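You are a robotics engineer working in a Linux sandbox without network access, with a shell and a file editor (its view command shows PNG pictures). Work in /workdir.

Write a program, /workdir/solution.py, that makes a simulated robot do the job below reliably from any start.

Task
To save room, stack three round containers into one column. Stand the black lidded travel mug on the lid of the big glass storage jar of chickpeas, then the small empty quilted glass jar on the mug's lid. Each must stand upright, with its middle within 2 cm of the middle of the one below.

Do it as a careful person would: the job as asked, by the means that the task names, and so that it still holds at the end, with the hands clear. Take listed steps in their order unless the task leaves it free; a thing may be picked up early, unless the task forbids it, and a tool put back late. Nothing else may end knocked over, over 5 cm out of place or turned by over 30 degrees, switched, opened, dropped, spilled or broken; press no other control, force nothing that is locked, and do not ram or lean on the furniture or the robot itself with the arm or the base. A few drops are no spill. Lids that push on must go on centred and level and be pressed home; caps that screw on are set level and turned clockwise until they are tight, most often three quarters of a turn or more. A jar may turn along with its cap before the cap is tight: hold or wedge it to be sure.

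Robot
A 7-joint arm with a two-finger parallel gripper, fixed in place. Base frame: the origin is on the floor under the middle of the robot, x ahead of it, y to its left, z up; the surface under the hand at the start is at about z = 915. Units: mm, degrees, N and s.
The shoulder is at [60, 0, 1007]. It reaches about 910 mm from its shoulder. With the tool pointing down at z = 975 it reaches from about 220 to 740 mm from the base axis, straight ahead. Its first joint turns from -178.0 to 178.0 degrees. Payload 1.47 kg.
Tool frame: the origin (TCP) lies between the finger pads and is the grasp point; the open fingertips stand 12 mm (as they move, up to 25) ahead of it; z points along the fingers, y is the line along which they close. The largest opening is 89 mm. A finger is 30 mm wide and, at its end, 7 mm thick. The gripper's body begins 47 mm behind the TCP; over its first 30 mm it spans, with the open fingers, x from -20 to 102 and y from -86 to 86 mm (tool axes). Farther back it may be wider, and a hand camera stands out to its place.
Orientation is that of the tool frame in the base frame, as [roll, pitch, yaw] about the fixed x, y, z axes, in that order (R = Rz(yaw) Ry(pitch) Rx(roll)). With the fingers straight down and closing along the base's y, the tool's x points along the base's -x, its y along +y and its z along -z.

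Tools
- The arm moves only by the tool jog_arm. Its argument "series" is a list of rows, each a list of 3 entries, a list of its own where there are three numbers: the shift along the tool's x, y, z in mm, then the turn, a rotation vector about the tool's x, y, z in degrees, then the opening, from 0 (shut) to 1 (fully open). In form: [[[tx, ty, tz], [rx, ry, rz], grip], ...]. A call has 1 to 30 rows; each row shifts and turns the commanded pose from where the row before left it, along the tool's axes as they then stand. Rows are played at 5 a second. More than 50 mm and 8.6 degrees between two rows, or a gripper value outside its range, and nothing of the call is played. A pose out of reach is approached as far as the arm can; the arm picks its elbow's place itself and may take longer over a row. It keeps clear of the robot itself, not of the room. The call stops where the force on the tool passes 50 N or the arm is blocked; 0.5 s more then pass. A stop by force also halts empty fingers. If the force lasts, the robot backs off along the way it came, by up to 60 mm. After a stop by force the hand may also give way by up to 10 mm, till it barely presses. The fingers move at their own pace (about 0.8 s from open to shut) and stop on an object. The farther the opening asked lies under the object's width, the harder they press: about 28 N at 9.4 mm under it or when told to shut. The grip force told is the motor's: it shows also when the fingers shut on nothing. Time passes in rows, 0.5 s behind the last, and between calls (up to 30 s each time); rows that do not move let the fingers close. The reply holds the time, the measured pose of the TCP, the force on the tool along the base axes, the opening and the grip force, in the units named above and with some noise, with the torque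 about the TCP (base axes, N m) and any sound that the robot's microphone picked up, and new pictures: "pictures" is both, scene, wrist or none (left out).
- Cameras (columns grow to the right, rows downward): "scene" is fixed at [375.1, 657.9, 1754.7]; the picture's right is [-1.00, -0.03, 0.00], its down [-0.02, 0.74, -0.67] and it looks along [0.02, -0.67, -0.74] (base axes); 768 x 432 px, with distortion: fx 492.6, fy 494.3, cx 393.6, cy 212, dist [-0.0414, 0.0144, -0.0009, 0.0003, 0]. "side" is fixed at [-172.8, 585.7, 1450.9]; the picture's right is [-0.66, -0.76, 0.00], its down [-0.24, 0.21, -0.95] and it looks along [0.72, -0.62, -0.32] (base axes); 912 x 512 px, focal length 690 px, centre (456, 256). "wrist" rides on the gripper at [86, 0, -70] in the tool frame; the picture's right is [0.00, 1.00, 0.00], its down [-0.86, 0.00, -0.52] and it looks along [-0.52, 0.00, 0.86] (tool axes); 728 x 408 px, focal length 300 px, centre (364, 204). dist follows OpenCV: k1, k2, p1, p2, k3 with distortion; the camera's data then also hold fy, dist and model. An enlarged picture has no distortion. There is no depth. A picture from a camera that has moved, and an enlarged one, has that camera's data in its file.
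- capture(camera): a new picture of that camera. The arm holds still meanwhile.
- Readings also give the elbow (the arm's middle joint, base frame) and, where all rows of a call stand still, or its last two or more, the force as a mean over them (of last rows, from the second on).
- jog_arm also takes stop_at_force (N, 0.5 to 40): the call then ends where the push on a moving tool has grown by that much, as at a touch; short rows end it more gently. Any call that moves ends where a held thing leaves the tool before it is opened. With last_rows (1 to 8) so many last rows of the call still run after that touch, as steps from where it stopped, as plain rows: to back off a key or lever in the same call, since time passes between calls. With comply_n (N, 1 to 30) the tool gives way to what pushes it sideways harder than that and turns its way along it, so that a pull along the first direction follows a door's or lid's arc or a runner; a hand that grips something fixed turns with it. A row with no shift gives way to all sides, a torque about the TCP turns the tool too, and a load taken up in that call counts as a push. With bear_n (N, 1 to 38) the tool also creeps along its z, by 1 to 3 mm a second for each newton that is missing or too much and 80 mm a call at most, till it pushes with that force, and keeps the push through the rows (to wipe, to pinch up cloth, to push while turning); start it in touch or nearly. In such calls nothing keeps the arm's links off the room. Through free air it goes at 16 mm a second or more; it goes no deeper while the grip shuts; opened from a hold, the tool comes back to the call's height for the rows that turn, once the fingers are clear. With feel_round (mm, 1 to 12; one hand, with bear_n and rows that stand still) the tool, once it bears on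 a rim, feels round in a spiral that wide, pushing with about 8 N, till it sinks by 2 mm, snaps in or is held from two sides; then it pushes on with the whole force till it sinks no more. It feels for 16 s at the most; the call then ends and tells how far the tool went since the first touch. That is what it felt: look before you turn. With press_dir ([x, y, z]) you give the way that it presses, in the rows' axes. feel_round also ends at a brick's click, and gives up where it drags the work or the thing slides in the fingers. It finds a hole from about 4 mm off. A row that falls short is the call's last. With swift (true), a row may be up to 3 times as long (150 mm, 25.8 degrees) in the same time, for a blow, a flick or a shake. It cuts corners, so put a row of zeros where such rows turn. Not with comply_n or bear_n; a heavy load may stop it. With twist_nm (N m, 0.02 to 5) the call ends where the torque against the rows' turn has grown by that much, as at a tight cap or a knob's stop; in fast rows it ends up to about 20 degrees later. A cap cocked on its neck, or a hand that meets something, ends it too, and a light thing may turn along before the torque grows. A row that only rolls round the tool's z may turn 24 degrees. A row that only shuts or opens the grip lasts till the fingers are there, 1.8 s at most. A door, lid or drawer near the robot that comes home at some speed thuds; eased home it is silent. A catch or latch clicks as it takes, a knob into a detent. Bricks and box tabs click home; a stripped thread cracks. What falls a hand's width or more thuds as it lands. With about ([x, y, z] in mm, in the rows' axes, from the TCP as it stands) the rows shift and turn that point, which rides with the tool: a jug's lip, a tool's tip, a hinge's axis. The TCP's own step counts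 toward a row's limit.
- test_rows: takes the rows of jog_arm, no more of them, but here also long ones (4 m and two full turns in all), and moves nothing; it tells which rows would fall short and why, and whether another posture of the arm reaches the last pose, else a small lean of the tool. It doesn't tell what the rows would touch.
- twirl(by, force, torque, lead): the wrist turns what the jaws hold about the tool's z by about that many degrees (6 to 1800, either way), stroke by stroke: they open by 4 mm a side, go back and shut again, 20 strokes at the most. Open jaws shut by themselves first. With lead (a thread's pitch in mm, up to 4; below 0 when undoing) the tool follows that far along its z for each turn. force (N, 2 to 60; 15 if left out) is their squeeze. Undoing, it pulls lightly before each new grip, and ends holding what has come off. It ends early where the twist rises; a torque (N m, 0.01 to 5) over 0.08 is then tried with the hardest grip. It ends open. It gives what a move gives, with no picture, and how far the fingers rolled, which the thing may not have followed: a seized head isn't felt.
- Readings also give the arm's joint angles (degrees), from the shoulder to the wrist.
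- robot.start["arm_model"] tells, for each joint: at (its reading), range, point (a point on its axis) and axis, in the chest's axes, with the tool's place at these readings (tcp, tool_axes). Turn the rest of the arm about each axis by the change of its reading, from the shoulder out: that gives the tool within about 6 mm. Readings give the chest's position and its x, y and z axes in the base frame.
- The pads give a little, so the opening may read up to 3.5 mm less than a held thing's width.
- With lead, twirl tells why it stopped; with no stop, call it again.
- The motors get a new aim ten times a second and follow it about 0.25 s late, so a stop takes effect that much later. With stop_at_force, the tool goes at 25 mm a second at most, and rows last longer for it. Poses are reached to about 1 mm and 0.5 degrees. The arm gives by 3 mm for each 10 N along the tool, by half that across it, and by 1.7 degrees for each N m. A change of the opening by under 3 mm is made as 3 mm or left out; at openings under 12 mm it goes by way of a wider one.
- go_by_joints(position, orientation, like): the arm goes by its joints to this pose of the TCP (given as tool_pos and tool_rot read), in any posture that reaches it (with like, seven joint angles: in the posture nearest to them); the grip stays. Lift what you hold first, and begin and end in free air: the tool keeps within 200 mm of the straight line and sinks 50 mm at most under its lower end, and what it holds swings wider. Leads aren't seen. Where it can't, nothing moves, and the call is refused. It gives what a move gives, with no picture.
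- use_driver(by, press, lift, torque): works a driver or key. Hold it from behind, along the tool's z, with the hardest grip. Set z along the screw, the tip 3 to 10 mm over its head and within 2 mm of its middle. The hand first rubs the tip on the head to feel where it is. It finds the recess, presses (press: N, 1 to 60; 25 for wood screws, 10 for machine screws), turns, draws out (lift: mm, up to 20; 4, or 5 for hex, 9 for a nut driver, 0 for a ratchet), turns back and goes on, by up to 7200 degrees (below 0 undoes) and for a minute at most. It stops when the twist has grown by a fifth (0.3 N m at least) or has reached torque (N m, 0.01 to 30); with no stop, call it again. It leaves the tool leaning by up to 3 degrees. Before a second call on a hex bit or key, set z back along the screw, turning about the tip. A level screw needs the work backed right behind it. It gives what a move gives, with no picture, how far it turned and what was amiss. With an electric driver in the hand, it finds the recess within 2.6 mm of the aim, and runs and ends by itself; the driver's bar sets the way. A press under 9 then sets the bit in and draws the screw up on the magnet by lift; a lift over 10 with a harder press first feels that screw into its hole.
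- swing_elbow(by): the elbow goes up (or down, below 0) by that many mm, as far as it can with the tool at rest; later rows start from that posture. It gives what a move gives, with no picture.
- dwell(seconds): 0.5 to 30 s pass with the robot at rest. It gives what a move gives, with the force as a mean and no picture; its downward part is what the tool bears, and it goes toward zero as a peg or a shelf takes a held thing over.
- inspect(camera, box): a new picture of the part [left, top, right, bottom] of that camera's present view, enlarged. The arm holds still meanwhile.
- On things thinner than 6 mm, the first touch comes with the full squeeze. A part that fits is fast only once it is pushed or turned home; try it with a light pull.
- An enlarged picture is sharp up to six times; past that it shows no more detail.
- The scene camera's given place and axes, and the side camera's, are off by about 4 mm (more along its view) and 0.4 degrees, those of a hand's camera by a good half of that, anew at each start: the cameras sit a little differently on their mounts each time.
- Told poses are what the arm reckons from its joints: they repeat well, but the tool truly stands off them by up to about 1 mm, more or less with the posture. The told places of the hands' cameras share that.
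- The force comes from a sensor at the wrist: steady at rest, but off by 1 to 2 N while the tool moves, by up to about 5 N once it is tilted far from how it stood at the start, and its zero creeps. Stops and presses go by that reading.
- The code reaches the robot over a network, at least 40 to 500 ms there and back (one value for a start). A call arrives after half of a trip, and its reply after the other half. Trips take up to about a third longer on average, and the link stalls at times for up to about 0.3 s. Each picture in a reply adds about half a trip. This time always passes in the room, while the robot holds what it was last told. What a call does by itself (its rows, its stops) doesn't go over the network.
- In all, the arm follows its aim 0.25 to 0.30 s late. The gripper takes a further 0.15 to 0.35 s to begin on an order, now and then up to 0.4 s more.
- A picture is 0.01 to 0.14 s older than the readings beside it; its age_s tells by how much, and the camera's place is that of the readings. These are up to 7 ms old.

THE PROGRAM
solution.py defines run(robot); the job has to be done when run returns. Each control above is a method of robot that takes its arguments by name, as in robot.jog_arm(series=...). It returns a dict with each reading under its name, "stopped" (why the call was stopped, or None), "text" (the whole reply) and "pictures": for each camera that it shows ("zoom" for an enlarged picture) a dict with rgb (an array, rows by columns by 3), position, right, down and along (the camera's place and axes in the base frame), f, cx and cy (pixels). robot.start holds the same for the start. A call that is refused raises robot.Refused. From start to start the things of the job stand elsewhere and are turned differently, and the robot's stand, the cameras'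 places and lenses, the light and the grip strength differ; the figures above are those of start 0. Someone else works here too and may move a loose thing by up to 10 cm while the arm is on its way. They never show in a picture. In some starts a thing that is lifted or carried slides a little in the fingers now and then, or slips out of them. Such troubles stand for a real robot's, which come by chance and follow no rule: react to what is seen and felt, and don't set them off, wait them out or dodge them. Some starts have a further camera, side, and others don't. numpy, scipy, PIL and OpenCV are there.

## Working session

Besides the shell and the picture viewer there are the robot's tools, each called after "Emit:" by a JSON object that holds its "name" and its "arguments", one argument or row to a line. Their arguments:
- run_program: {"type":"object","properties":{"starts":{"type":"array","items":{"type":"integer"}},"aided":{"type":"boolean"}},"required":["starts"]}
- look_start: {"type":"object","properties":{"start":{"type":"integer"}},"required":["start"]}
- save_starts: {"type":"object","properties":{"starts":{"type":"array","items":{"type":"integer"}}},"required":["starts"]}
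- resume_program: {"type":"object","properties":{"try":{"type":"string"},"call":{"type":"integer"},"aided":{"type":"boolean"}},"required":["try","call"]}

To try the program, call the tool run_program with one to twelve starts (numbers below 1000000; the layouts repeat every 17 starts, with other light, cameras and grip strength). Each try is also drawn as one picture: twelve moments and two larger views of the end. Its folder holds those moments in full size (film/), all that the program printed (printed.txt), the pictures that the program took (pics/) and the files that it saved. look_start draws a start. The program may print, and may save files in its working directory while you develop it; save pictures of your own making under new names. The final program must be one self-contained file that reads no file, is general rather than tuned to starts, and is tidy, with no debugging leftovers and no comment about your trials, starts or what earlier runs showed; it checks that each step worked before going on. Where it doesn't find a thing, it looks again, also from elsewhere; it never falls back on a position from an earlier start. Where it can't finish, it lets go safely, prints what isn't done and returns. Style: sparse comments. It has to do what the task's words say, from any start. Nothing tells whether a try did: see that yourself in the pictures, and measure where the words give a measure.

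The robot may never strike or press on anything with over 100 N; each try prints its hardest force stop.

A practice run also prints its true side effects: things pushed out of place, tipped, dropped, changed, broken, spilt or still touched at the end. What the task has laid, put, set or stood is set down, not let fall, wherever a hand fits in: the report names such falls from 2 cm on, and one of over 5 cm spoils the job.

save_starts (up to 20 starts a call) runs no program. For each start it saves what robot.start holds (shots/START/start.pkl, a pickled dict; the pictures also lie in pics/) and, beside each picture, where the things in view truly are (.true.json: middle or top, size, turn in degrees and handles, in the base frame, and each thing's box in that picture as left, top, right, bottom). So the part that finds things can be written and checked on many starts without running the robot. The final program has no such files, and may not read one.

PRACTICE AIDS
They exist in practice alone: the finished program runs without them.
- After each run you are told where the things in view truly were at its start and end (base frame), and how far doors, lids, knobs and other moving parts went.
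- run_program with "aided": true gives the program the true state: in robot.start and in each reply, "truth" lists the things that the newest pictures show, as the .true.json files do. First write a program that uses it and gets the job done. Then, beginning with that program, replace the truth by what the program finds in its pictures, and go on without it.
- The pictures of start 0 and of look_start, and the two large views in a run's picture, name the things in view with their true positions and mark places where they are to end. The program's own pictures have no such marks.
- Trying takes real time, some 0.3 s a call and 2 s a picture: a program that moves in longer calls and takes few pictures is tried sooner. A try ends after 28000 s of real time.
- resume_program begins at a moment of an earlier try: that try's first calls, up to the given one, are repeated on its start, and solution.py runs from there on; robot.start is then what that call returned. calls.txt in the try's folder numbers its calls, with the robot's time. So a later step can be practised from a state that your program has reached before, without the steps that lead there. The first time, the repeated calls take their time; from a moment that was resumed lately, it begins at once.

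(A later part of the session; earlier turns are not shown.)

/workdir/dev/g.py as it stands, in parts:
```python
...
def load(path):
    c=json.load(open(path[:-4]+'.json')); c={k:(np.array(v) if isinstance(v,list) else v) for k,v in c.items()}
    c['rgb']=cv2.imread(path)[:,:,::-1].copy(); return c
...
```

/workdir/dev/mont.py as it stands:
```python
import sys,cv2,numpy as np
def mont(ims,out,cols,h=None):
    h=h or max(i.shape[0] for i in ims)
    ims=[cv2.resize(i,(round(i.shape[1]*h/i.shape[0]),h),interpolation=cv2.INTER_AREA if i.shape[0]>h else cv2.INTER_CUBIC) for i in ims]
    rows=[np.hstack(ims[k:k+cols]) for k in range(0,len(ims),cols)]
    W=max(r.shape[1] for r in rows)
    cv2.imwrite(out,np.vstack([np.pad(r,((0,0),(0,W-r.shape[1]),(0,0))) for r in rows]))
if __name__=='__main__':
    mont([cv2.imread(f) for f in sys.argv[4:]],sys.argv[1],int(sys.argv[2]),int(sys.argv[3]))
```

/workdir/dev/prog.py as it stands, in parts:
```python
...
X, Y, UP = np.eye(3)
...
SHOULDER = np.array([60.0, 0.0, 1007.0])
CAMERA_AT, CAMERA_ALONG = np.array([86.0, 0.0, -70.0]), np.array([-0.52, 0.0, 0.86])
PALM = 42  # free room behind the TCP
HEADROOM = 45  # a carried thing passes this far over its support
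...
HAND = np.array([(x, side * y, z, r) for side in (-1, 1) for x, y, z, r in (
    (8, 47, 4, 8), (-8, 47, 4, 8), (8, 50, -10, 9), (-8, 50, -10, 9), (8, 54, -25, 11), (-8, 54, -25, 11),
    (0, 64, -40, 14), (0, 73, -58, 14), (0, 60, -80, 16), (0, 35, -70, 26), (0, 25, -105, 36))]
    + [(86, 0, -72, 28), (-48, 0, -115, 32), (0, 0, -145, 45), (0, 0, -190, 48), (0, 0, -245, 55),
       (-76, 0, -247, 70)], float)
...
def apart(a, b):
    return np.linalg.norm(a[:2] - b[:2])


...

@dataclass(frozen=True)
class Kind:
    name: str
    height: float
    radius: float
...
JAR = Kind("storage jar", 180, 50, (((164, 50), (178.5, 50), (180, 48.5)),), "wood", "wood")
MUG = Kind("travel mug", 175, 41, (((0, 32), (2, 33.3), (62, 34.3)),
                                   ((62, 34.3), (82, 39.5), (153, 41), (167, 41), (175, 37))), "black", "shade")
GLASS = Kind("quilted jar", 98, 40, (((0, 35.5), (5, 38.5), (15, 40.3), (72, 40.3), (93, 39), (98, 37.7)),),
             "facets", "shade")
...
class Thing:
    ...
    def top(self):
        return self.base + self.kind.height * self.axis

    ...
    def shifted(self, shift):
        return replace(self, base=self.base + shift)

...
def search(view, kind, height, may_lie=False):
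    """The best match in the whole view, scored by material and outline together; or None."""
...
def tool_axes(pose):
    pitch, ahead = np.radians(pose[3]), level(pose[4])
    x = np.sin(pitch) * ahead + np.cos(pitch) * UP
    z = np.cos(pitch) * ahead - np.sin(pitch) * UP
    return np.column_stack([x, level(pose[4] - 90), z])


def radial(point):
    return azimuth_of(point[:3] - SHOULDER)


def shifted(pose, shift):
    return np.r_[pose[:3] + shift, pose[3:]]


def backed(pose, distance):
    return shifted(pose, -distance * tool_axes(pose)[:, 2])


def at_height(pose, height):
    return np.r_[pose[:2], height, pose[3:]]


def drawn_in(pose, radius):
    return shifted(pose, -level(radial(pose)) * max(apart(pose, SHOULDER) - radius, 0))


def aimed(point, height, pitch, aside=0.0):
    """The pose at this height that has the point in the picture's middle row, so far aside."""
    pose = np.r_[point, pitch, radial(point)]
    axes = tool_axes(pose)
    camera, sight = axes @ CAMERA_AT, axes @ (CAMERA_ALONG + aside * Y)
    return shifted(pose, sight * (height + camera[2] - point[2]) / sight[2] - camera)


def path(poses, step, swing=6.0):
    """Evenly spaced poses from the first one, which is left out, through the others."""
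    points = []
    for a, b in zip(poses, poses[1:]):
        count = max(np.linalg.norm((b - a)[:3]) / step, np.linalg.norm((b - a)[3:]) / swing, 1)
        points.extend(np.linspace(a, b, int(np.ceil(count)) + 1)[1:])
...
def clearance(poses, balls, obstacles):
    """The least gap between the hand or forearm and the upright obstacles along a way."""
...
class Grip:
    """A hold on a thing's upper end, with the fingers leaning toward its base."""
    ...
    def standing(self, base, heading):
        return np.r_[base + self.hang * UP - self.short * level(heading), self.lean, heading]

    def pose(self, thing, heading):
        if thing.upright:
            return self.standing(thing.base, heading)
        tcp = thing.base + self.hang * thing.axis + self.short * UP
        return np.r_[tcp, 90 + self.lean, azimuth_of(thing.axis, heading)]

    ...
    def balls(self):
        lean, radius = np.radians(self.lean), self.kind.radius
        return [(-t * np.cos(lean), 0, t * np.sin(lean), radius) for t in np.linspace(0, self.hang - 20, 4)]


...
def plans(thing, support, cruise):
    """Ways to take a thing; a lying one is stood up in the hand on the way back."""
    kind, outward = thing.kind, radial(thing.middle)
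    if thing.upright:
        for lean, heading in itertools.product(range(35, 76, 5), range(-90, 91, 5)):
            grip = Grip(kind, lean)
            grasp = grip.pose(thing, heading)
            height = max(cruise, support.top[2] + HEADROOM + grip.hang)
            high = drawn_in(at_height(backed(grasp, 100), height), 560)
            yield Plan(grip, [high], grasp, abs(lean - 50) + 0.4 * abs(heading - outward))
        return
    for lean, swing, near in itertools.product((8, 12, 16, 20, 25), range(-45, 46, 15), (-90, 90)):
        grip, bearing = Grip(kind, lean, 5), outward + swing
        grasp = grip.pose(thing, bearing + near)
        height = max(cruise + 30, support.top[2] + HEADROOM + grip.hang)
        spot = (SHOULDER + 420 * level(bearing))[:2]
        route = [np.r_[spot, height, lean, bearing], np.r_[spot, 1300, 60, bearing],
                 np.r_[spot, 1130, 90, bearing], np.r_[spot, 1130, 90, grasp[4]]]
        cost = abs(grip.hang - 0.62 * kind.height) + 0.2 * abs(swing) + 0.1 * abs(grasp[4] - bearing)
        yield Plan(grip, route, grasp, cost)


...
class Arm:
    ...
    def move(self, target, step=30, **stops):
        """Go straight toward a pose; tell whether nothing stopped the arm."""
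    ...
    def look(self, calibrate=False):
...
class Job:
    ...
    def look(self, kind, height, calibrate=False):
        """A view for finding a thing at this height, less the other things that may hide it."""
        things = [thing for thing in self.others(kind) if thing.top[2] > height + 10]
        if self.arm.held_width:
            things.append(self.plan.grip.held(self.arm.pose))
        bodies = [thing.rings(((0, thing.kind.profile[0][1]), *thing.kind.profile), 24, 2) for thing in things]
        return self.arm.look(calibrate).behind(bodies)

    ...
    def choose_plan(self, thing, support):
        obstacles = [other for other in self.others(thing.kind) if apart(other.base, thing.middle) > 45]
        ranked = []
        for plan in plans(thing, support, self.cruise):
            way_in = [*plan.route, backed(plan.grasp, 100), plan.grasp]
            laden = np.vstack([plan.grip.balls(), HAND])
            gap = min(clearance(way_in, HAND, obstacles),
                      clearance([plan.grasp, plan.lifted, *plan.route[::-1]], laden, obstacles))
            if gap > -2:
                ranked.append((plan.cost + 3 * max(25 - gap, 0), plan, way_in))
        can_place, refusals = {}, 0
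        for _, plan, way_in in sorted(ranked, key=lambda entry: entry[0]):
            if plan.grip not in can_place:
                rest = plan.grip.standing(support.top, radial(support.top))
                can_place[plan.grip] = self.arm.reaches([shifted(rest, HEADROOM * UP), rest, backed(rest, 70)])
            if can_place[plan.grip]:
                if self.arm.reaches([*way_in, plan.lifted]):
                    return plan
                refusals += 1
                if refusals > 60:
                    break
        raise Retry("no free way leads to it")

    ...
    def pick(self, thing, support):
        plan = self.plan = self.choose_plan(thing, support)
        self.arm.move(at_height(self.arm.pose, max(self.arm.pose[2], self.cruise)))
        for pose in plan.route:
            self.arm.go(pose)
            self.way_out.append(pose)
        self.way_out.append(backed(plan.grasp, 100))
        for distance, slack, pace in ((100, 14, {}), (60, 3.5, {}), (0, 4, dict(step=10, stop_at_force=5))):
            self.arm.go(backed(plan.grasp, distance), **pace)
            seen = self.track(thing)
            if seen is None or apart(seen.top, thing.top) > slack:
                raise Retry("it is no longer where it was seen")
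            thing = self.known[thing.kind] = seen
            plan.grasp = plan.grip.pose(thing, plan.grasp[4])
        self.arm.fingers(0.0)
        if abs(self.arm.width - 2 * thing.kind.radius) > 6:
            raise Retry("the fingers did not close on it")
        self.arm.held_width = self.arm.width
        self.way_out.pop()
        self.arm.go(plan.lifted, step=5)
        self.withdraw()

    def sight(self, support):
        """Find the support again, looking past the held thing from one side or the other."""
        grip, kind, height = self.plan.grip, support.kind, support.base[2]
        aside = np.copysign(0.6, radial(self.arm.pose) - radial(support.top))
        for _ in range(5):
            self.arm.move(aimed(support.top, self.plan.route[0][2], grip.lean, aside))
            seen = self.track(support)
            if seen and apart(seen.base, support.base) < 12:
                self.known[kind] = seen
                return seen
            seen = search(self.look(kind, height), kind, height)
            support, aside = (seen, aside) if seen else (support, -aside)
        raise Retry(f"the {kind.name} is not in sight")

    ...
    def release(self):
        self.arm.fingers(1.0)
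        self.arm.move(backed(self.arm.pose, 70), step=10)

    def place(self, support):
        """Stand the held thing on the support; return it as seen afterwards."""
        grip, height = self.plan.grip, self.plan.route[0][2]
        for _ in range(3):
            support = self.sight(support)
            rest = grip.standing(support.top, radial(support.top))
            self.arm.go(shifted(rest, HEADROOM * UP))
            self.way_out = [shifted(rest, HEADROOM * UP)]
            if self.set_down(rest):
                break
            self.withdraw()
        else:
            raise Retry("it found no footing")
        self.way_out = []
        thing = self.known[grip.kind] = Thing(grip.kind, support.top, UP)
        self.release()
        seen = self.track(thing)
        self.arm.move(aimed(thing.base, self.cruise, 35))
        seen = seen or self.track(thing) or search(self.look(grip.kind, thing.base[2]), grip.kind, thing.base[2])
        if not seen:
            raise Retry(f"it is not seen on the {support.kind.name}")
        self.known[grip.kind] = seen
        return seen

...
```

View /workdir/runs/007_start30/film.png

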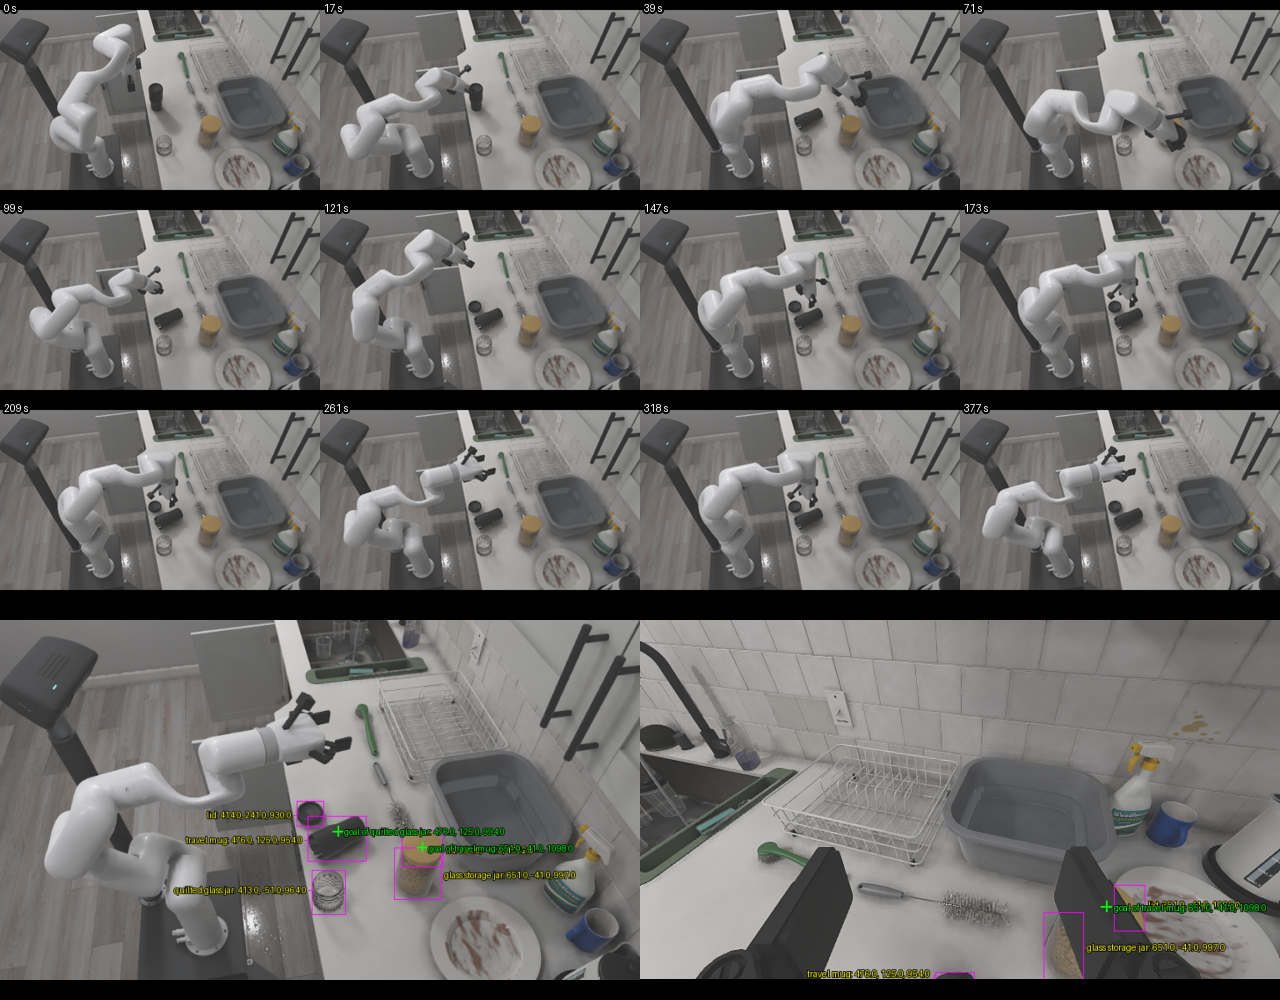

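```bash
cd /workdir; cat > dev/show.py <<'E'
import sys,pickle
d=sys.argv[1]; a=int(sys.argv[2]) if len(sys.argv)>2 else 0; b=int(sys.argv[3]) if len(sys.argv)>3 else 999
for k,(tag,r) in enumerate(pickle.load(open(d+'/out.pkl','rb'))):
    if not a<=k<=b: continue
    tr={t['name'][0]:(tuple(int(x) for x in t['centre']),t.get('tilt')) for t in r.get('truth',[]) if t['name'] in ('travel mug','glass storage jar','quilted glass jar')}
    trs=' '.join(f'{k}{v[0]}{v[1]}' for k,v in tr.items()).replace(', ',',')
    if 'tool_pos' not in r: print(k,tag,'PIC' if r.get('pictures') else r['text'][:90].replace('\n',' '),trs); continue
    extra=[l for l in r['text'].split('\n') if not l.startswith(('t:','tool_','force','moment','width','grasp','joint','elbow','chest','mean'))]
    print(k,f"{tag:6} {r['t']:5.1f}",r['tool_pos'],r['force'],r['width'],r['grasp_force'],trs,[e[:60] for e in extra] or "")
E
python3 dev/show.py runs/007_start30 0 32
```

```text
0 start    0.0 [291.9, 132.1, 1280.0] [0.0, 0.0, 0.0] 88.9 0.0 t(424,248,991)0 g(651,-41,997)0 q(413,-51,964)0 
1 unfold   6.7 [292.4, 132.5, 1279.7] [-0.6, -0.6, 0.3] 88.9 0.0 t(424,248,991)0 g(651,-41,997)0 q(413,-51,964)0 
2 unfold   9.0 [349.7, -0.1, 1330.2] [-0.4, 0.1, 0.0] 88.9 0.0 t(424,248,991)0 g(651,-41,997)0 q(413,-51,964)0 
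3 unfold  10.3 [349.9, 0.3, 1330.0] [-0.4, -0.2, -0.1] 88.9 0.1 t(424,248,991)0 g(651,-41,997)0 q(413,-51,964)0 
4 find PIC t(424,248,991)0 g(651,-41,997)0 q(413,-51,964)0
5 find PIC t(424,248,991)0 g(651,-41,997)0 q(413,-51,964)0
6 pick/choose_plan/reaches every row is in reach t(424,248,991)0 g(651,-41,997)0 q(413,-51,964)0
7 pick/choose_plan/reaches every row is in reach t(424,248,991)0 g(651,-41,997)0 q(413,-51,964)0
8 pick    12.8 [349.8, 0.3, 1330.2] [-0.3, -0.2, -0.2] 88.9 0.0 t(424,248,991)0 g(651,-41,997)0 q(413,-51,964)0 
9 pick    15.2 [370.9, 211.7, 1330.5] [-0.1, -0.7, -0.1] 88.9 0.0 t(424,248,991)0 g(651,-41,997)0 q(413,-51,964)0 
10 pick    17.4 [370.2, 211.9, 1143.1] [-0.4, -0.6, -0.2] 88.9 0.0 t(424,248,991)0 g(651,-41,997)0 q(413,-51,964)0 
11 pick/track PIC t(424,248,991)0 g(651,-41,997)0 q(413,-51,964)0
12 pick    18.8 [391.9, 226.1, 1111.7] [-0.3, 0.1, 0.0] 88.9 0.0 t(424,248,991)0 g(651,-41,997)0 q(413,-51,964)0 
13 pick/track PIC t(424,248,991)0 g(651,-41,997)0 q(413,-51,964)0
14 pick    22.2 [424.6, 249.0, 1066.3] [-0.3, -0.2, -0.2] 88.9 0.2 t(424,248,991)0 g(651,-41,997)0 q(413,-51,964)0 
15 pick/track PIC t(424,248,991)0 g(651,-41,997)0 q(413,-51,964)0
16 pick/fingers  24.2 [424.7, 248.6, 1066.7] [0.0, -0.6, 0.2] 80.1 25.7 t(424,248,992)0 g(651,-41,997)0 q(413,-51,964)0 
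17 pick    30.3 [424.8, 249.0, 1195.4] [-0.2, -0.2, -3.2] 80.1 25.5 t(424,248,1120)0 g(651,-41,997)0 q(413,-51,964)0 ['heard: pop']
18 pick/withdraw  32.0 [370.2, 212.1, 1329.9] [0.2, -0.3, -3.1] 80.1 25.2 t(370,212,1255)0 g(651,-41,997)0 q(413,-51,964)0 
19 place/sight  35.1 [588.9, 174.4, 1332.1] [-0.3, -0.2, -0.4] 80.1 24.7 t(461,119,957)92 g(651,-41,997)0 q(413,-51,964)0 ['heard: thud']
20 place/sight/track PIC t(473,124,958)91 g(651,-41,997)0 q(413,-51,964)0
21 place   38.5 [651.7, -38.2, 1290.4] [-0.2, -0.5, -0.6] 80.1 25.4 t(476,125,954)86 g(651,-41,997)0 q(413,-51,964)0 
22 place/set_down  40.5 [652.9, -38.6, 1270.1] [-0.5, -0.4, -0.5] 80.1 25.3 t(476,125,954)86 g(651,-41,997)0 q(413,-51,964)0 
23 place/set_down  47.3 [652.8, -38.5, 1246.6] [-0.3, -0.1, -0.3] 80.1 25.3 t(476,125,954)86 g(651,-41,997)0 q(413,-51,964)0 
24 place/set_down  50.2 [651.3, -38.3, 1238.0] [-0.6, -0.2, -0.5] 80.1 25.4 t(476,125,954)86 g(651,-41,997)0 q(413,-51,964)0 
25 place/withdraw  51.5 [652.3, -38.7, 1290.9] [-0.2, -0.6, -0.6] 80.1 24.8 t(476,125,954)86 g(651,-41,997)0 q(413,-51,964)0 
26 place/sight  53.8 [563.6, -241.5, 1330.7] [-0.5, -0.9, -0.7] 80.1 25.8 t(476,125,954)86 g(651,-41,997)0 q(413,-51,964)0 
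27 place/sight/track PIC t(476,125,954)86 g(651,-41,997)0 q(413,-51,964)0
28 place   56.4 [649.7, -39.3, 1290.7] [-0.6, -0.7, -0.4] 80.1 25.1 t(476,125,954)86 g(651,-41,997)0 q(413,-51,964)0 
29 place/set_down  58.3 [649.8, -39.9, 1269.5] [-0.4, -0.6, -0.7] 80.1 25.4 t(476,125,954)86 g(651,-41,997)0 q(413,-51,964)0 
30 place/set_down  65.0 [650.4, -39.6, 1246.6] [-0.5, -0.3, -0.5] 80.1 25.0 t(476,125,954)86 g(651,-41,997)0 q(413,-51,964)0 
31 place/set_down  67.9 [650.3, -39.3, 1238.5] [-0.4, -0.2, -0.4] 80.1 25.1 t(476,125,954)86 g(651,-41,997)0 q(413,-51,964)0 
32 place/withdraw  69.1 [650.1, -39.8, 1291.0] [0.0, 0.0, -0.9] 80.1 25.0 t(476,125,954)86 g(651,-41,997)0 q(413,-51,964)0 
```

```bash
cd /workdir; python3 dev/show.py runs/007_start30 45 75 | cut -c1-150 | grep -n PIC; python3 - <<'E'
import json
for s in (0,5):
    t=json.load(open(f'/workdir/shots/{s}/pics/000_scene.true.json'))
    for x in (t if isinstance(t,list) else t.get('things',t)):
        print({k:v for k,v in x.items() if k!='box'})
E
python3 dev/show.py runs/007_start25 36 70 | cut -c1-190
```

```text
4:48 find PIC t(476,125,954)86 g(651,-41,997)0 q(413,-51,964)0
5:49 find PIC t(476,125,954)86 g(651,-41,997)0 q(413,-51,964)0
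14:58 pick/track PIC t(476,125,954)86 g(651,-41,997)0 q(413,-51,964)0
16:60 pick/track PIC t(476,125,954)86 g(651,-41,997)0 q(413,-51,964)0
22:66 find PIC t(476,125,954)86 g(651,-41,997)0 q(413,-51,964)0
24:68 find PIC t(476,125,954)86 g(651,-41,997)0 q(413,-51,964)0
25:69 find PIC t(476,125,954)86 g(651,-41,997)0 q(413,-51,964)0
{'name': 'travel mug', 'centre': [501.0, 308.0, 991.0], 'size': [80.0, 78.0, 153.0], 'yaw': -121.0, 'tilt': 0, 'foot_top_z': [915.0, 1068.0]}
{'name': 'glass storage jar', 'centre': [486.0, 68.0, 997.0], 'size': [100.0, 100.0, 164.0], 'yaw': 149.0, 'tilt': 0, 'foot_top_z': [915.0, 1079.0]}
{'name': 'quilted glass jar', 'centre': [497.0, -121.0, 964.0], 'size': [81.0, 79.0, 98.0], 'yaw': 165.0, 'tilt': 0, 'foot_top_z': [915.0, 1013.0]}
{'name': 'lid', 'centre': [486.0, 68.0, 1082.0], 'size': [100.0, 100.0, 25.0], 'yaw': 149.0, 'tilt': 0, 'foot_top_z': [1069.0, 1095.0]}
{'name': 'lid', 'centre': [501.0, 308.0, 1075.0], 'size': [82.0, 82.0, 30.0], 'yaw': -121.0, 'tilt': 0, 'foot_top_z': [1060.0, 1090.0]}
{'name': 'travel mug', 'centre': [365.0, 62.0, 991.0], 'size': [80.0, 78.0, 153.0], 'yaw': 146.0, 'tilt': 0, 'foot_top_z': [915.0, 1068.0]}
{'name': 'glass storage jar', 'centre': [514.0, -97.0, 997.0], 'size': [100.0, 100.0, 164.0], 'yaw': 84.0, 'tilt': 0, 'foot_top_z': [915.0, 1079.0]}
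{'name': 'quilted glass jar', 'centre': [390.0, -331.0, 964.0], 'size': [81.0, 79.0, 98.0], 'yaw': 50.0, 'tilt': 0, 'foot_top_z': [915.0, 1013.0]}
{'name': 'lid', 'centre': [514.0, -97.0, 1082.0], 'size': [100.0, 100.0, 25.0], 'yaw': 84.0, 'tilt': 0, 'foot_top_z': [1069.0, 1095.0]}
{'name': 'lid', 'centre': [365.0, 62.0, 1075.0], 'size': [82.0, 82.0, 30.0], 'yaw': 146.0, 'tilt': 0, 'foot_top_z': [1060.0, 1090.0]}
36 pick    58.8 [528.4, -193.2, 1065.6] [-0.2, -1.2, 0.1] 88.9 0.1 t(480,-8,1171)0 g(481,-10,997)0 q(590,-217,964)0 
37 pick/track PIC t(480,-8,1171)0 g(481,-10,997)0 q(590,-217,964)0
38 pick    59.9 [553.5, -204.6, 1036.5] [0.3, -0.8, 0.1] 88.9 0.0 t(480,-8,1171)0 g(481,-10,997)0 q(590,-217,964)0 
39 pick/track PIC t(480,-8,1171)0 g(481,-10,997)0 q(590,-217,964)0
40 pick    63.0 [589.1, -217.5, 989.9] [0.4, -0.9, 0.1] 88.9 0.1 t(480,-8,1171)0 g(481,-10,997)0 q(590,-217,964)0 
41 pick/track PIC t(480,-8,1171)0 g(481,-10,997)0 q(590,-217,964)0
42 pick/fingers  65.5 [588.9, -218.2, 990.0] [0.1, -0.8, 2.7] 79.6 28.1 t(480,-8,1171)0 g(481,-10,997)0 q(590,-218,964)0 
43 pick    70.3 [589.2, -218.0, 1092.8] [0.2, -0.7, 0.5] 46.3 2.6 t(480,-8,1171)0 g(481,-10,997)0 q(657,-304,955)89 ['stopped in row 21: the held thing left the tool; the command']
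44 free_hand/fingers  72.5 [589.1, -218.1, 1093.0] [0.2, -1.0, 0.1] 88.4 0.0 t(480,-8,1171)0 g(481,-10,997)0 q(657,-304,955)89 
45 free_hand  76.3 [528.1, -192.4, 1390.0] [0.2, -0.7, 0.0] 88.4 0.0 t(480,-8,1171)0 g(481,-10,997)0 q(657,-304,955)89 
46 find PIC t(480,-8,1171)0 g(481,-10,997)0 q(657,-304,955)89
47 find    78.8 [389.3, -5.3, 1390.5] [-0.1, -1.1, -0.1] 88.4 0.0 t(480,-8,1171)0 g(481,-10,997)0 q(657,-304,955)89 
48 find PIC t(480,-8,1171)0 g(481,-10,997)0 q(657,-304,955)89
49 find PIC t(480,-8,1171)0 g(481,-10,997)0 q(657,-304,955)89
50 find    82.5 [457.1, -163.8, 1390.9] [0.0, -1.0, 0.2] 88.4 0.1 t(480,-8,1171)0 g(481,-10,997)0 q(657,-304,955)89 
51 find PIC t(480,-8,1171)0 g(481,-10,997)0 q(657,-304,955)89
52 find    85.9 [344.5, 0.8, 1390.7] [-0.2, -1.4, 0.1] 88.4 0.0 t(480,-8,1171)0 g(481,-10,997)0 q(657,-304,955)89 
53 find PIC t(480,-8,1171)0 g(481,-10,997)0 q(657,-304,955)89
54 find    89.3 [365.8, -181.8, 1389.8] [0.0, -0.7, 0.2] 88.4 0.2 t(480,-8,1171)0 g(481,-10,997)0 q(657,-304,955)89 
55 find PIC t(480,-8,1171)0 g(481,-10,997)0 q(657,-304,955)89
56 find    94.0 [366.3, 181.7, 1389.8] [-0.5, -1.0, -0.1] 88.9 0.1 t(480,-8,1171)0 g(481,-10,997)0 q(657,-304,955)89 
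57 find PIC t(480,-8,1171)0 g(481,-10,997)0 q(657,-304,955)89
58 find    98.3 [507.7, -98.2, 1388.2] [0.1, -0.8, 0.4] 88.9 0.0 t(480,-8,1171)0 g(481,-10,997)0 q(657,-304,955)89 
59 find PIC t(480,-8,1171)0 g(481,-10,997)0 q(657,-304,955)89
60 find   101.9 [507.3, 98.3, 1390.2] [-0.2, -1.3, -0.1] 88.9 0.0 t(480,-8,1171)0 g(481,-10,997)0 q(657,-304,955)89 
61 find PIC t(480,-8,1171)0 g(481,-10,997)0 q(657,-304,955)89
62 find   107.2 [305.4, -317.2, 1388.7] [0.7, -0.9, 0.5] 88.9 0.1 t(480,-8,1171)0 g(481,-10,997)0 q(657,-304,955)89 
63 find PIC t(480,-8,1171)0 g(481,-10,997)0 q(657,-304,955)89
64 find   114.0 [304.1, 317.7, 1387.3] [-0.1, -0.8, -0.6] 88.4 0.2 t(480,-8,1171)0 g(481,-10,997)0 q(657,-304,955)89 
65 find PIC t(480,-8,1171)0 g(481,-10,997)0 q(657,-304,955)89
```

```bash
cd /workdir; python3 - <<'E'
import pickle,cv2,sys
sys.path.insert(0,'dev')
from mont import mont
a=pickle.load(open('runs/007_start30/out.pkl','rb')); b=pickle.load(open('runs/007_start25/out.pkl','rb'))
ims=[a[k][1]['pictures']['wrist']['rgb'][:,:,::-1] for k in (58,60)]
ims=[cv2.LUT(i,(255*(__import__('numpy').arange(256)/255)**.55).astype('uint8')) for i in ims]
ims+=[b[k][1]['pictures']['wrist']['rgb'][:,:,::-1] for k in (46,51,55,59)]
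mont(ims,'pics/a.jpg',2)
E
```

```text
(no output)
```

View /workdir/pics/a.jpg

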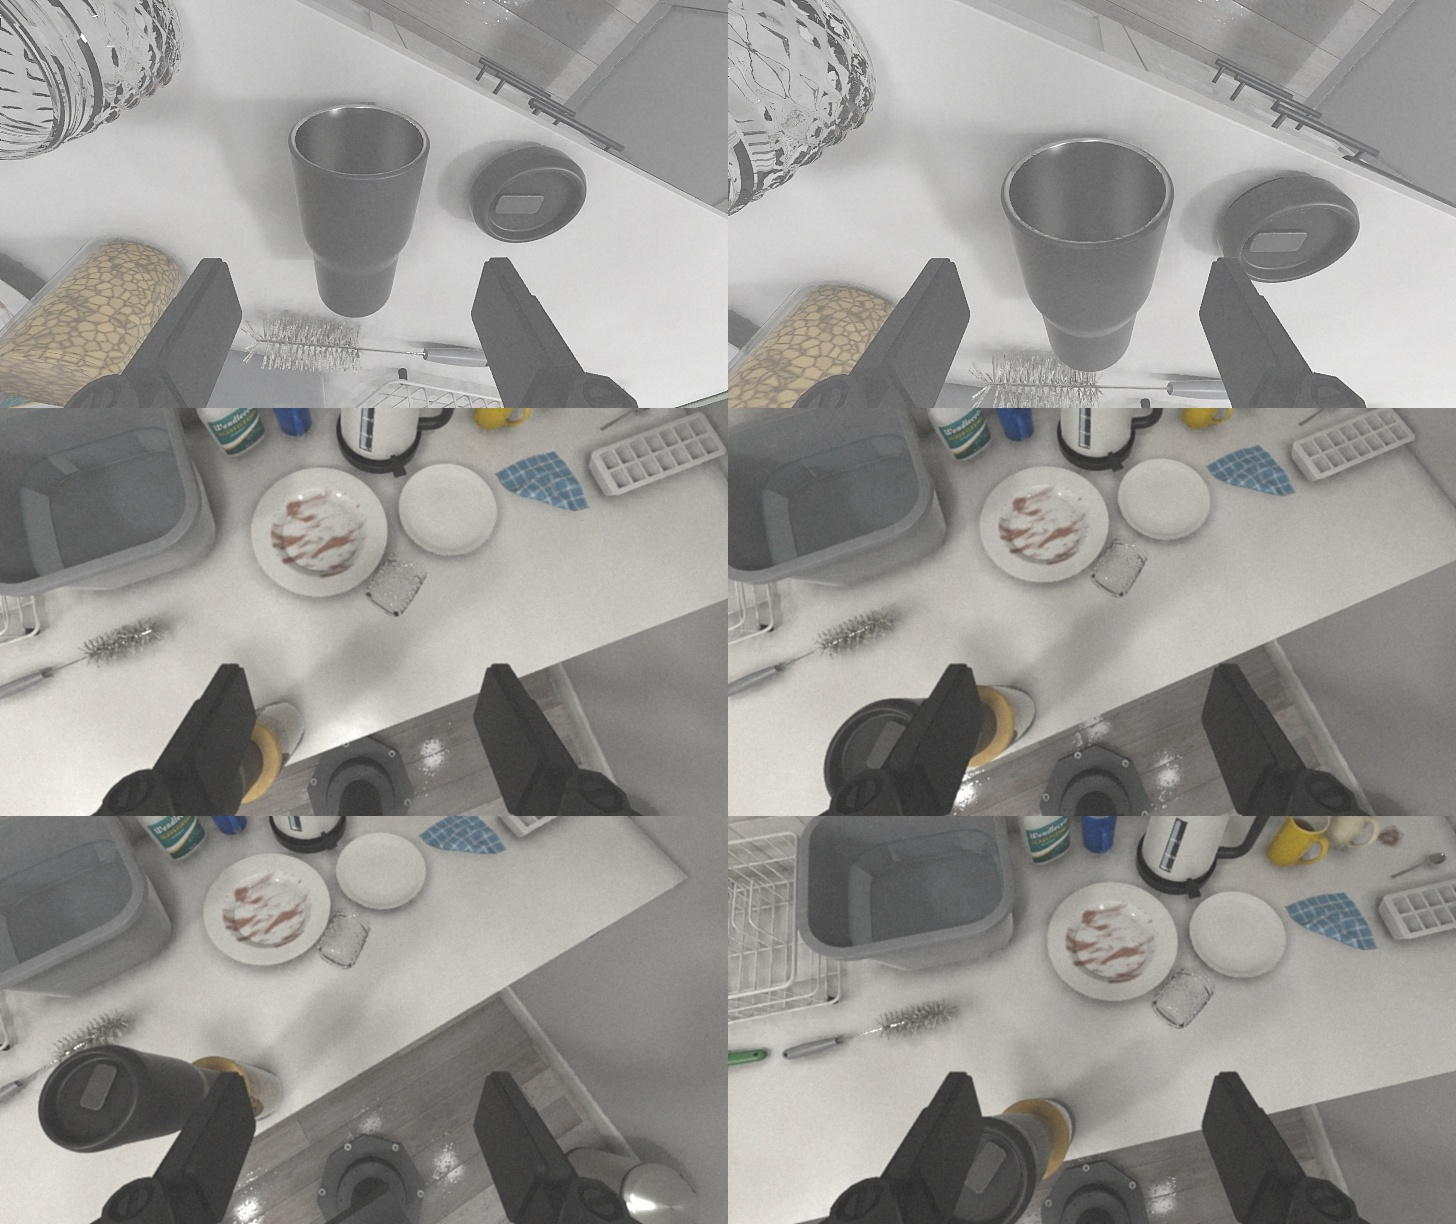

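```bash
cd /workdir/dev; python3 - <<'E'
s=open('prog.py').read()
def rep(a,b,n=1):
    global s
    assert s.count(a)==n,(a,s.count(a))
    s=s.replace(a,b)
rep('''CAMERA_AT, CAMERA_ALONG = np.array([86.0, 0.0, -70.0]), np.array([-0.52, 0.0, 0.86])
''','''CAMERA_AT, CAMERA_DIP = np.array([86.0, 0.0, -70.0]), 31  # in the tool frame
''')
rep('''def aimed(point, height, pitch, aside=0.0):
    """The pose at this height that has the point in the picture's middle row, so far aside."""
    pose = np.r_[point, pitch, radial(point)]
    axes = tool_axes(pose)
    camera, sight = axes @ CAMERA_AT, axes @ (CAMERA_ALONG + aside * Y)
    return shifted(pose, sight * (height + camera[2] - point[2]) / sight[2] - camera)
''','''def aimed(point, height, pitch, aside=0.0):
    """The pose at this height from which the camera sees a point, so far aside in the picture."""
    pose = np.r_[point, pitch, radial(point)]
    camera = tool_axes(pose) @ CAMERA_AT
    sight = tool_axes(np.r_[point, max(pitch + CAMERA_DIP, 58), pose[4]]) @ [0, aside, 1]
    return shifted(pose, sight * (height + camera[2] - point[2]) / sight[2] - camera)


def strain(pose):
    """How much too near the shoulder, or too far from it, the wrist is at or just behind a pose."""
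    reaches = [np.linalg.norm(backed(pose, distance)[:3] - SHOULDER) for distance in (247, 347)]
    return max(330 - min(reaches), max(reaches) - 680, 0)
''')
rep('''    def pose(self, thing, heading):
''','''    def resting(self, support, side):
        """The pose that stands the thing on a support, with the hand turned to one side if need be."""
        swings = range(0, 76, 15)
        poses = [self.standing(support.top, radial(support.top) + side * swing) for swing in swings]
        return poses[np.argmin([strain(pose) + 0.2 * swing for pose, swing in zip(poses, swings)])]

    def pose(self, thing, heading):
''')
rep('''@dataclass
class Plan:
    grip: Grip
''','''# The mug is taken from the side, below its lid, which is wider than its body and only pushed on.
GRIPS = {MUG: [Grip(MUG, 10, 5)], GLASS: [Grip(GLASS, lean) for lean in (50, 45, 55, 40, 60, 35, 65, 70)]}


@dataclass
class Plan:
    grip: Grip
    side: float  # +1 where the hand points left of the way out from the shoulder, else -1
''')
rep('''        for lean, heading in itertools.product(range(35, 76, 5), range(-90, 91, 5)):
            grip = Grip(kind, lean)
            grasp = grip.pose(thing, heading)
            height = max(cruise, support.top[2] + HEADROOM + grip.hang)
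            high = drawn_in(at_height(backed(grasp, 100), height), 560)
            yield Plan(grip, [high], grasp, abs(lean - 50) + 0.4 * abs(heading - outward))
''','''        for (rank, grip), swing in itertools.product(enumerate(GRIPS[kind]), range(-90, 91, 5)):
            grasp = grip.pose(thing, outward + swing)
            height = max(cruise, support.top[2] + HEADROOM + grip.hang)
            high = drawn_in(at_height(backed(grasp, 100), height), 560)
            side = np.sign(swing) or inward
            cost = 3 * rank + 0.4 * abs(swing) + 0.5 * strain(grasp) + 15 * (side != inward)
            yield Plan(grip, side, [high], grasp, cost)
''')
rep('''    kind, outward = thing.kind, radial(thing.middle)
''','''    kind, outward = thing.kind, radial(thing.middle)
    inward = np.copysign(1, radial(support.top) - outward)
''')
rep("yield Plan(grip, route, grasp, cost)","yield Plan(grip, inward, route, grasp, cost)")
rep('''            if plan.grip not in can_place:
                rest = plan.grip.standing(support.top, radial(support.top))
                can_place[plan.grip] = self.arm.reaches([shifted(rest, HEADROOM * UP), rest, backed(rest, 70)])
            if can_place[plan.grip]:
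''','''            hold = plan.grip, plan.side
            if hold not in can_place:
                rest = plan.grip.resting(support, plan.side)
                can_place[hold] = self.arm.reaches([shifted(rest, HEADROOM * UP), rest, backed(rest, 75)])
            if can_place[hold]:
''')
rep('''        aside = np.copysign(0.6, radial(self.arm.pose) - radial(support.top))
        for _ in range(5):
            self.arm.move(aimed(support.top, self.plan.route[0][2], grip.lean, aside))
''','''        hover = support.top[2] + HEADROOM + grip.hang
        for aside in 0.85, 0.85, 1.2, 0.85, 0.5, 0.85:
            self.arm.move(aimed(support.top, hover, grip.lean, -self.plan.side * aside))
''')
rep('''            seen = search(self.look(kind, height), kind, height)
            support, aside = (seen, aside) if seen else (support, -aside)
''','''            support = search(self.look(kind, height), kind, height) or support
''')
rep("looking past the held thing from one side or the other.","looking past the held thing.")
rep('''        grip, height = self.plan.grip, self.plan.route[0][2]
''','''        grip = self.plan.grip
''')
rep('''            rest = grip.standing(support.top, radial(support.top))
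''','''            rest = grip.resting(support, self.plan.side)
''')
rep("backed(self.arm.pose, 70), step=10","backed(self.arm.pose, 75), step=10")
rep('''MUG = Kind("travel mug", 175, 41, (((0, 32), (2, 33.3), (62, 34.3)),
                                   ((62, 34.3), (82, 39.5), (153, 41), (167, 41), (175, 37))), "black", "shade")''',
'''MUG = Kind("travel mug", 175, 41, (((0, 32), (2, 33.3), (62, 34.3)),
                                   ((62, 34.3), (82, 39), (153, 40.7), (167, 40.7), (175, 36.5))), "black", "shade")''')
rep("abs(self.arm.width - 2 * thing.kind.radius) > 6","not 73 < self.arm.width < 85")
open('prog.py','w').write(s)
E
python3 - <<'E'
import sys,json
sys.path.insert(0,'/workdir/dev')
from prog import *
np.set_printoptions(precision=0,suppress=True)
print(175-GRIPS[MUG][0].hang)
for k in range(17):
    t={x['name']:np.r_[x['centre'][:2],915] for x in json.load(open(f'/workdir/shots/{k}/pics/000_scene.true.json'))}
    try: j=Thing(JAR,t['glass storage jar'],UP); m=Thing(MUG,t['travel mug'],UP); g=Thing(GLASS,t['quilted glass jar'],UP)
    except KeyError: continue
    out=[]
    for th,su,obs in (m,j,[j]),(g,Thing(MUG,j.top,UP),[j,Thing(MUG,j.top,UP)]):
        r=[]
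        for p in plans(th,su,1330):
            gap=min(clearance([*p.route,backed(p.grasp,100),p.grasp],HAND,obs),clearance([p.grasp,p.lifted,*p.route[::-1]],np.vstack([p.grip.balls(),HAND]),obs))
            r.append((p.cost+3*max(25-gap,0),gap,p))
        c,gap,p=min(r,key=lambda e:e[0]); rest=p.grip.resting(su,p.side)
        out.append(f"r{apart(th.base,SHOULDER):.0f} lean {p.grip.lean} swing {p.grasp[4]-radial(th.base):.0f} head {p.grasp[4]:.0f} gap {gap:.0f} strain {strain(p.grasp):.0f} | r{apart(su.base,SHOULDER):.0f} sw {rest[4]-radial(su.base):.0f} {strain(rest):.0f}")
    print(k,'   '.join(out))
E
```

```text
47.40359933168037Traceback (most recent call last):
  File "<stdin>", line 7, in <module>
TypeError: string indices must be integers, not 'str'
```

```bash
cd /workdir/dev; cat > t6.py <<'E'
import sys,json
sys.path.insert(0,'/workdir/dev')
from prog import *
np.set_printoptions(precision=0,suppress=True)
for k in range(17):
    t={x['name']:np.r_[x['centre'][:2],915] for x in json.load(open(f'/workdir/shots/{k}/pics/000_scene.true.json'))['things']}
    try: j=Thing(JAR,t['glass storage jar'],UP); m=Thing(MUG,t['travel mug'],UP); g=Thing(GLASS,t['quilted glass jar'],UP)
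    except KeyError: continue
    out=[]
    for th,su,obs in (m,j,[j,g]),(g,Thing(MUG,j.top,UP),[j,Thing(MUG,j.top,UP)]):
        r=[]
        for p in plans(th,su,1330):
            gap=min(clearance([*p.route,backed(p.grasp,100),p.grasp],HAND,obs),clearance([p.grasp,p.lifted,*p.route[::-1]],np.vstack([p.grip.balls(),HAND]),obs))
            r.append((p.cost+3*max(25-gap,0),gap,p))
        c,gap,p=min(r,key=lambda e:e[0]); rest=p.grip.resting(su,p.side)
        out.append(f"r{apart(th.base,SHOULDER):.0f} lean {p.grip.lean} swing {p.grasp[4]-radial(th.base):.0f} head {p.grasp[4]:.0f} gap {gap:.0f} strain {strain(p.grasp):.0f} | r{apart(su.base,SHOULDER):.0f} sw {rest[4]-radial(su.base):.0f} {strain(rest):.0f}")
    print(k,'   '.join(out))
E
python3 t6.py
```

```text
0 r538 lean 10 swing -35 head -0 gap 110 strain 0 | r431 sw -30 0   r453 lean 50 swing 0 head -15 gap 42 strain 0 | r431 sw 0 0
1 r500 lean 10 swing -40 head -3 gap 243 strain 0 | r533 sw 0 0   r567 lean 50 swing 0 head -36 gap 170 strain 0 | r533 sw 0 0
2 r521 lean 10 swing -40 head -11 gap 194 strain 0 | r454 sw -30 0   r674 lean 50 swing 0 head -35 gap 102 strain 0 | r454 sw 0 0
3 r514 lean 10 swing -40 head -26 gap 67 strain 0 | r470 sw -30 0   r572 lean 50 swing 0 head -44 gap 177 strain 0 | r470 sw 0 0
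4 r453 lean 10 swing -45 head -10 gap 176 strain 0 | r525 sw 0 1   r464 lean 50 swing 0 head -19 gap 89 strain 0 | r525 sw 0 0
5 r311 lean 10 swing -70 head -59 gap 132 strain 0 | r464 sw -30 0   r467 lean 50 swing 0 head -45 gap 116 strain 0 | r464 sw 0 0
6 r414 lean 10 swing -50 head -15 gap 136 strain 3 | r402 sw -30 0   r544 lean 50 swing 0 head -49 gap 200 strain 0 | r402 sw 0 0
7 r475 lean 10 swing -45 head -23 gap 91 strain 0 | r468 sw -30 0   r530 lean 50 swing 0 head -24 gap 42 strain 0 | r468 sw 0 0
8 r427 lean 10 swing -50 head -36 gap 26 strain 0 | r421 sw -30 0   r573 lean 50 swing 0 head -22 gap 41 strain 0 | r421 sw 0 0
9 r475 lean 10 swing -45 head -14 gap 76 strain 0 | r455 sw -30 0   r427 lean 50 swing 0 head -24 gap 110 strain 12 | r455 sw 0 0
10 r535 lean 10 swing -35 head 5 gap 131 strain 0 | r495 sw -15 0   r494 lean 50 swing 55 head 55 gap 26 strain 0 | r495 sw 0 0
11 r474 lean 10 swing -45 head 3 gap 205 strain 0 | r417 sw -30 0   r528 lean 50 swing 0 head -34 gap 157 strain 0 | r417 sw 0 0
12 r442 lean 10 swing -45 head -7 gap 43 strain 1 | r392 sw -30 0   r405 lean 55 swing 0 head -19 gap 107 strain 9 | r392 sw 0 0
13 r440 lean 10 swing -45 head -11 gap 197 strain 3 | r592 sw 0 0   r357 lean 50 swing 50 head 42 gap 145 strain 0 | r592 sw 0 28
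14 r494 lean 10 swing -40 head -18 gap 153 strain 0 | r609 sw 0 0   r523 lean 50 swing 0 head -21 gap 105 strain 0 | r609 sw 0 36
15 r575 lean 10 swing -30 head 10 gap 181 strain 0 | r377 sw -30 1   r372 lean 50 swing 45 head 27 gap 56 strain 0 | r377 sw 0 0
16 r537 lean 10 swing -35 head -0 gap 210 strain 0 | r373 sw -30 3   r487 lean 50 swing 0 head -40 gap 95 strain 0 | r373 sw 0 0
```

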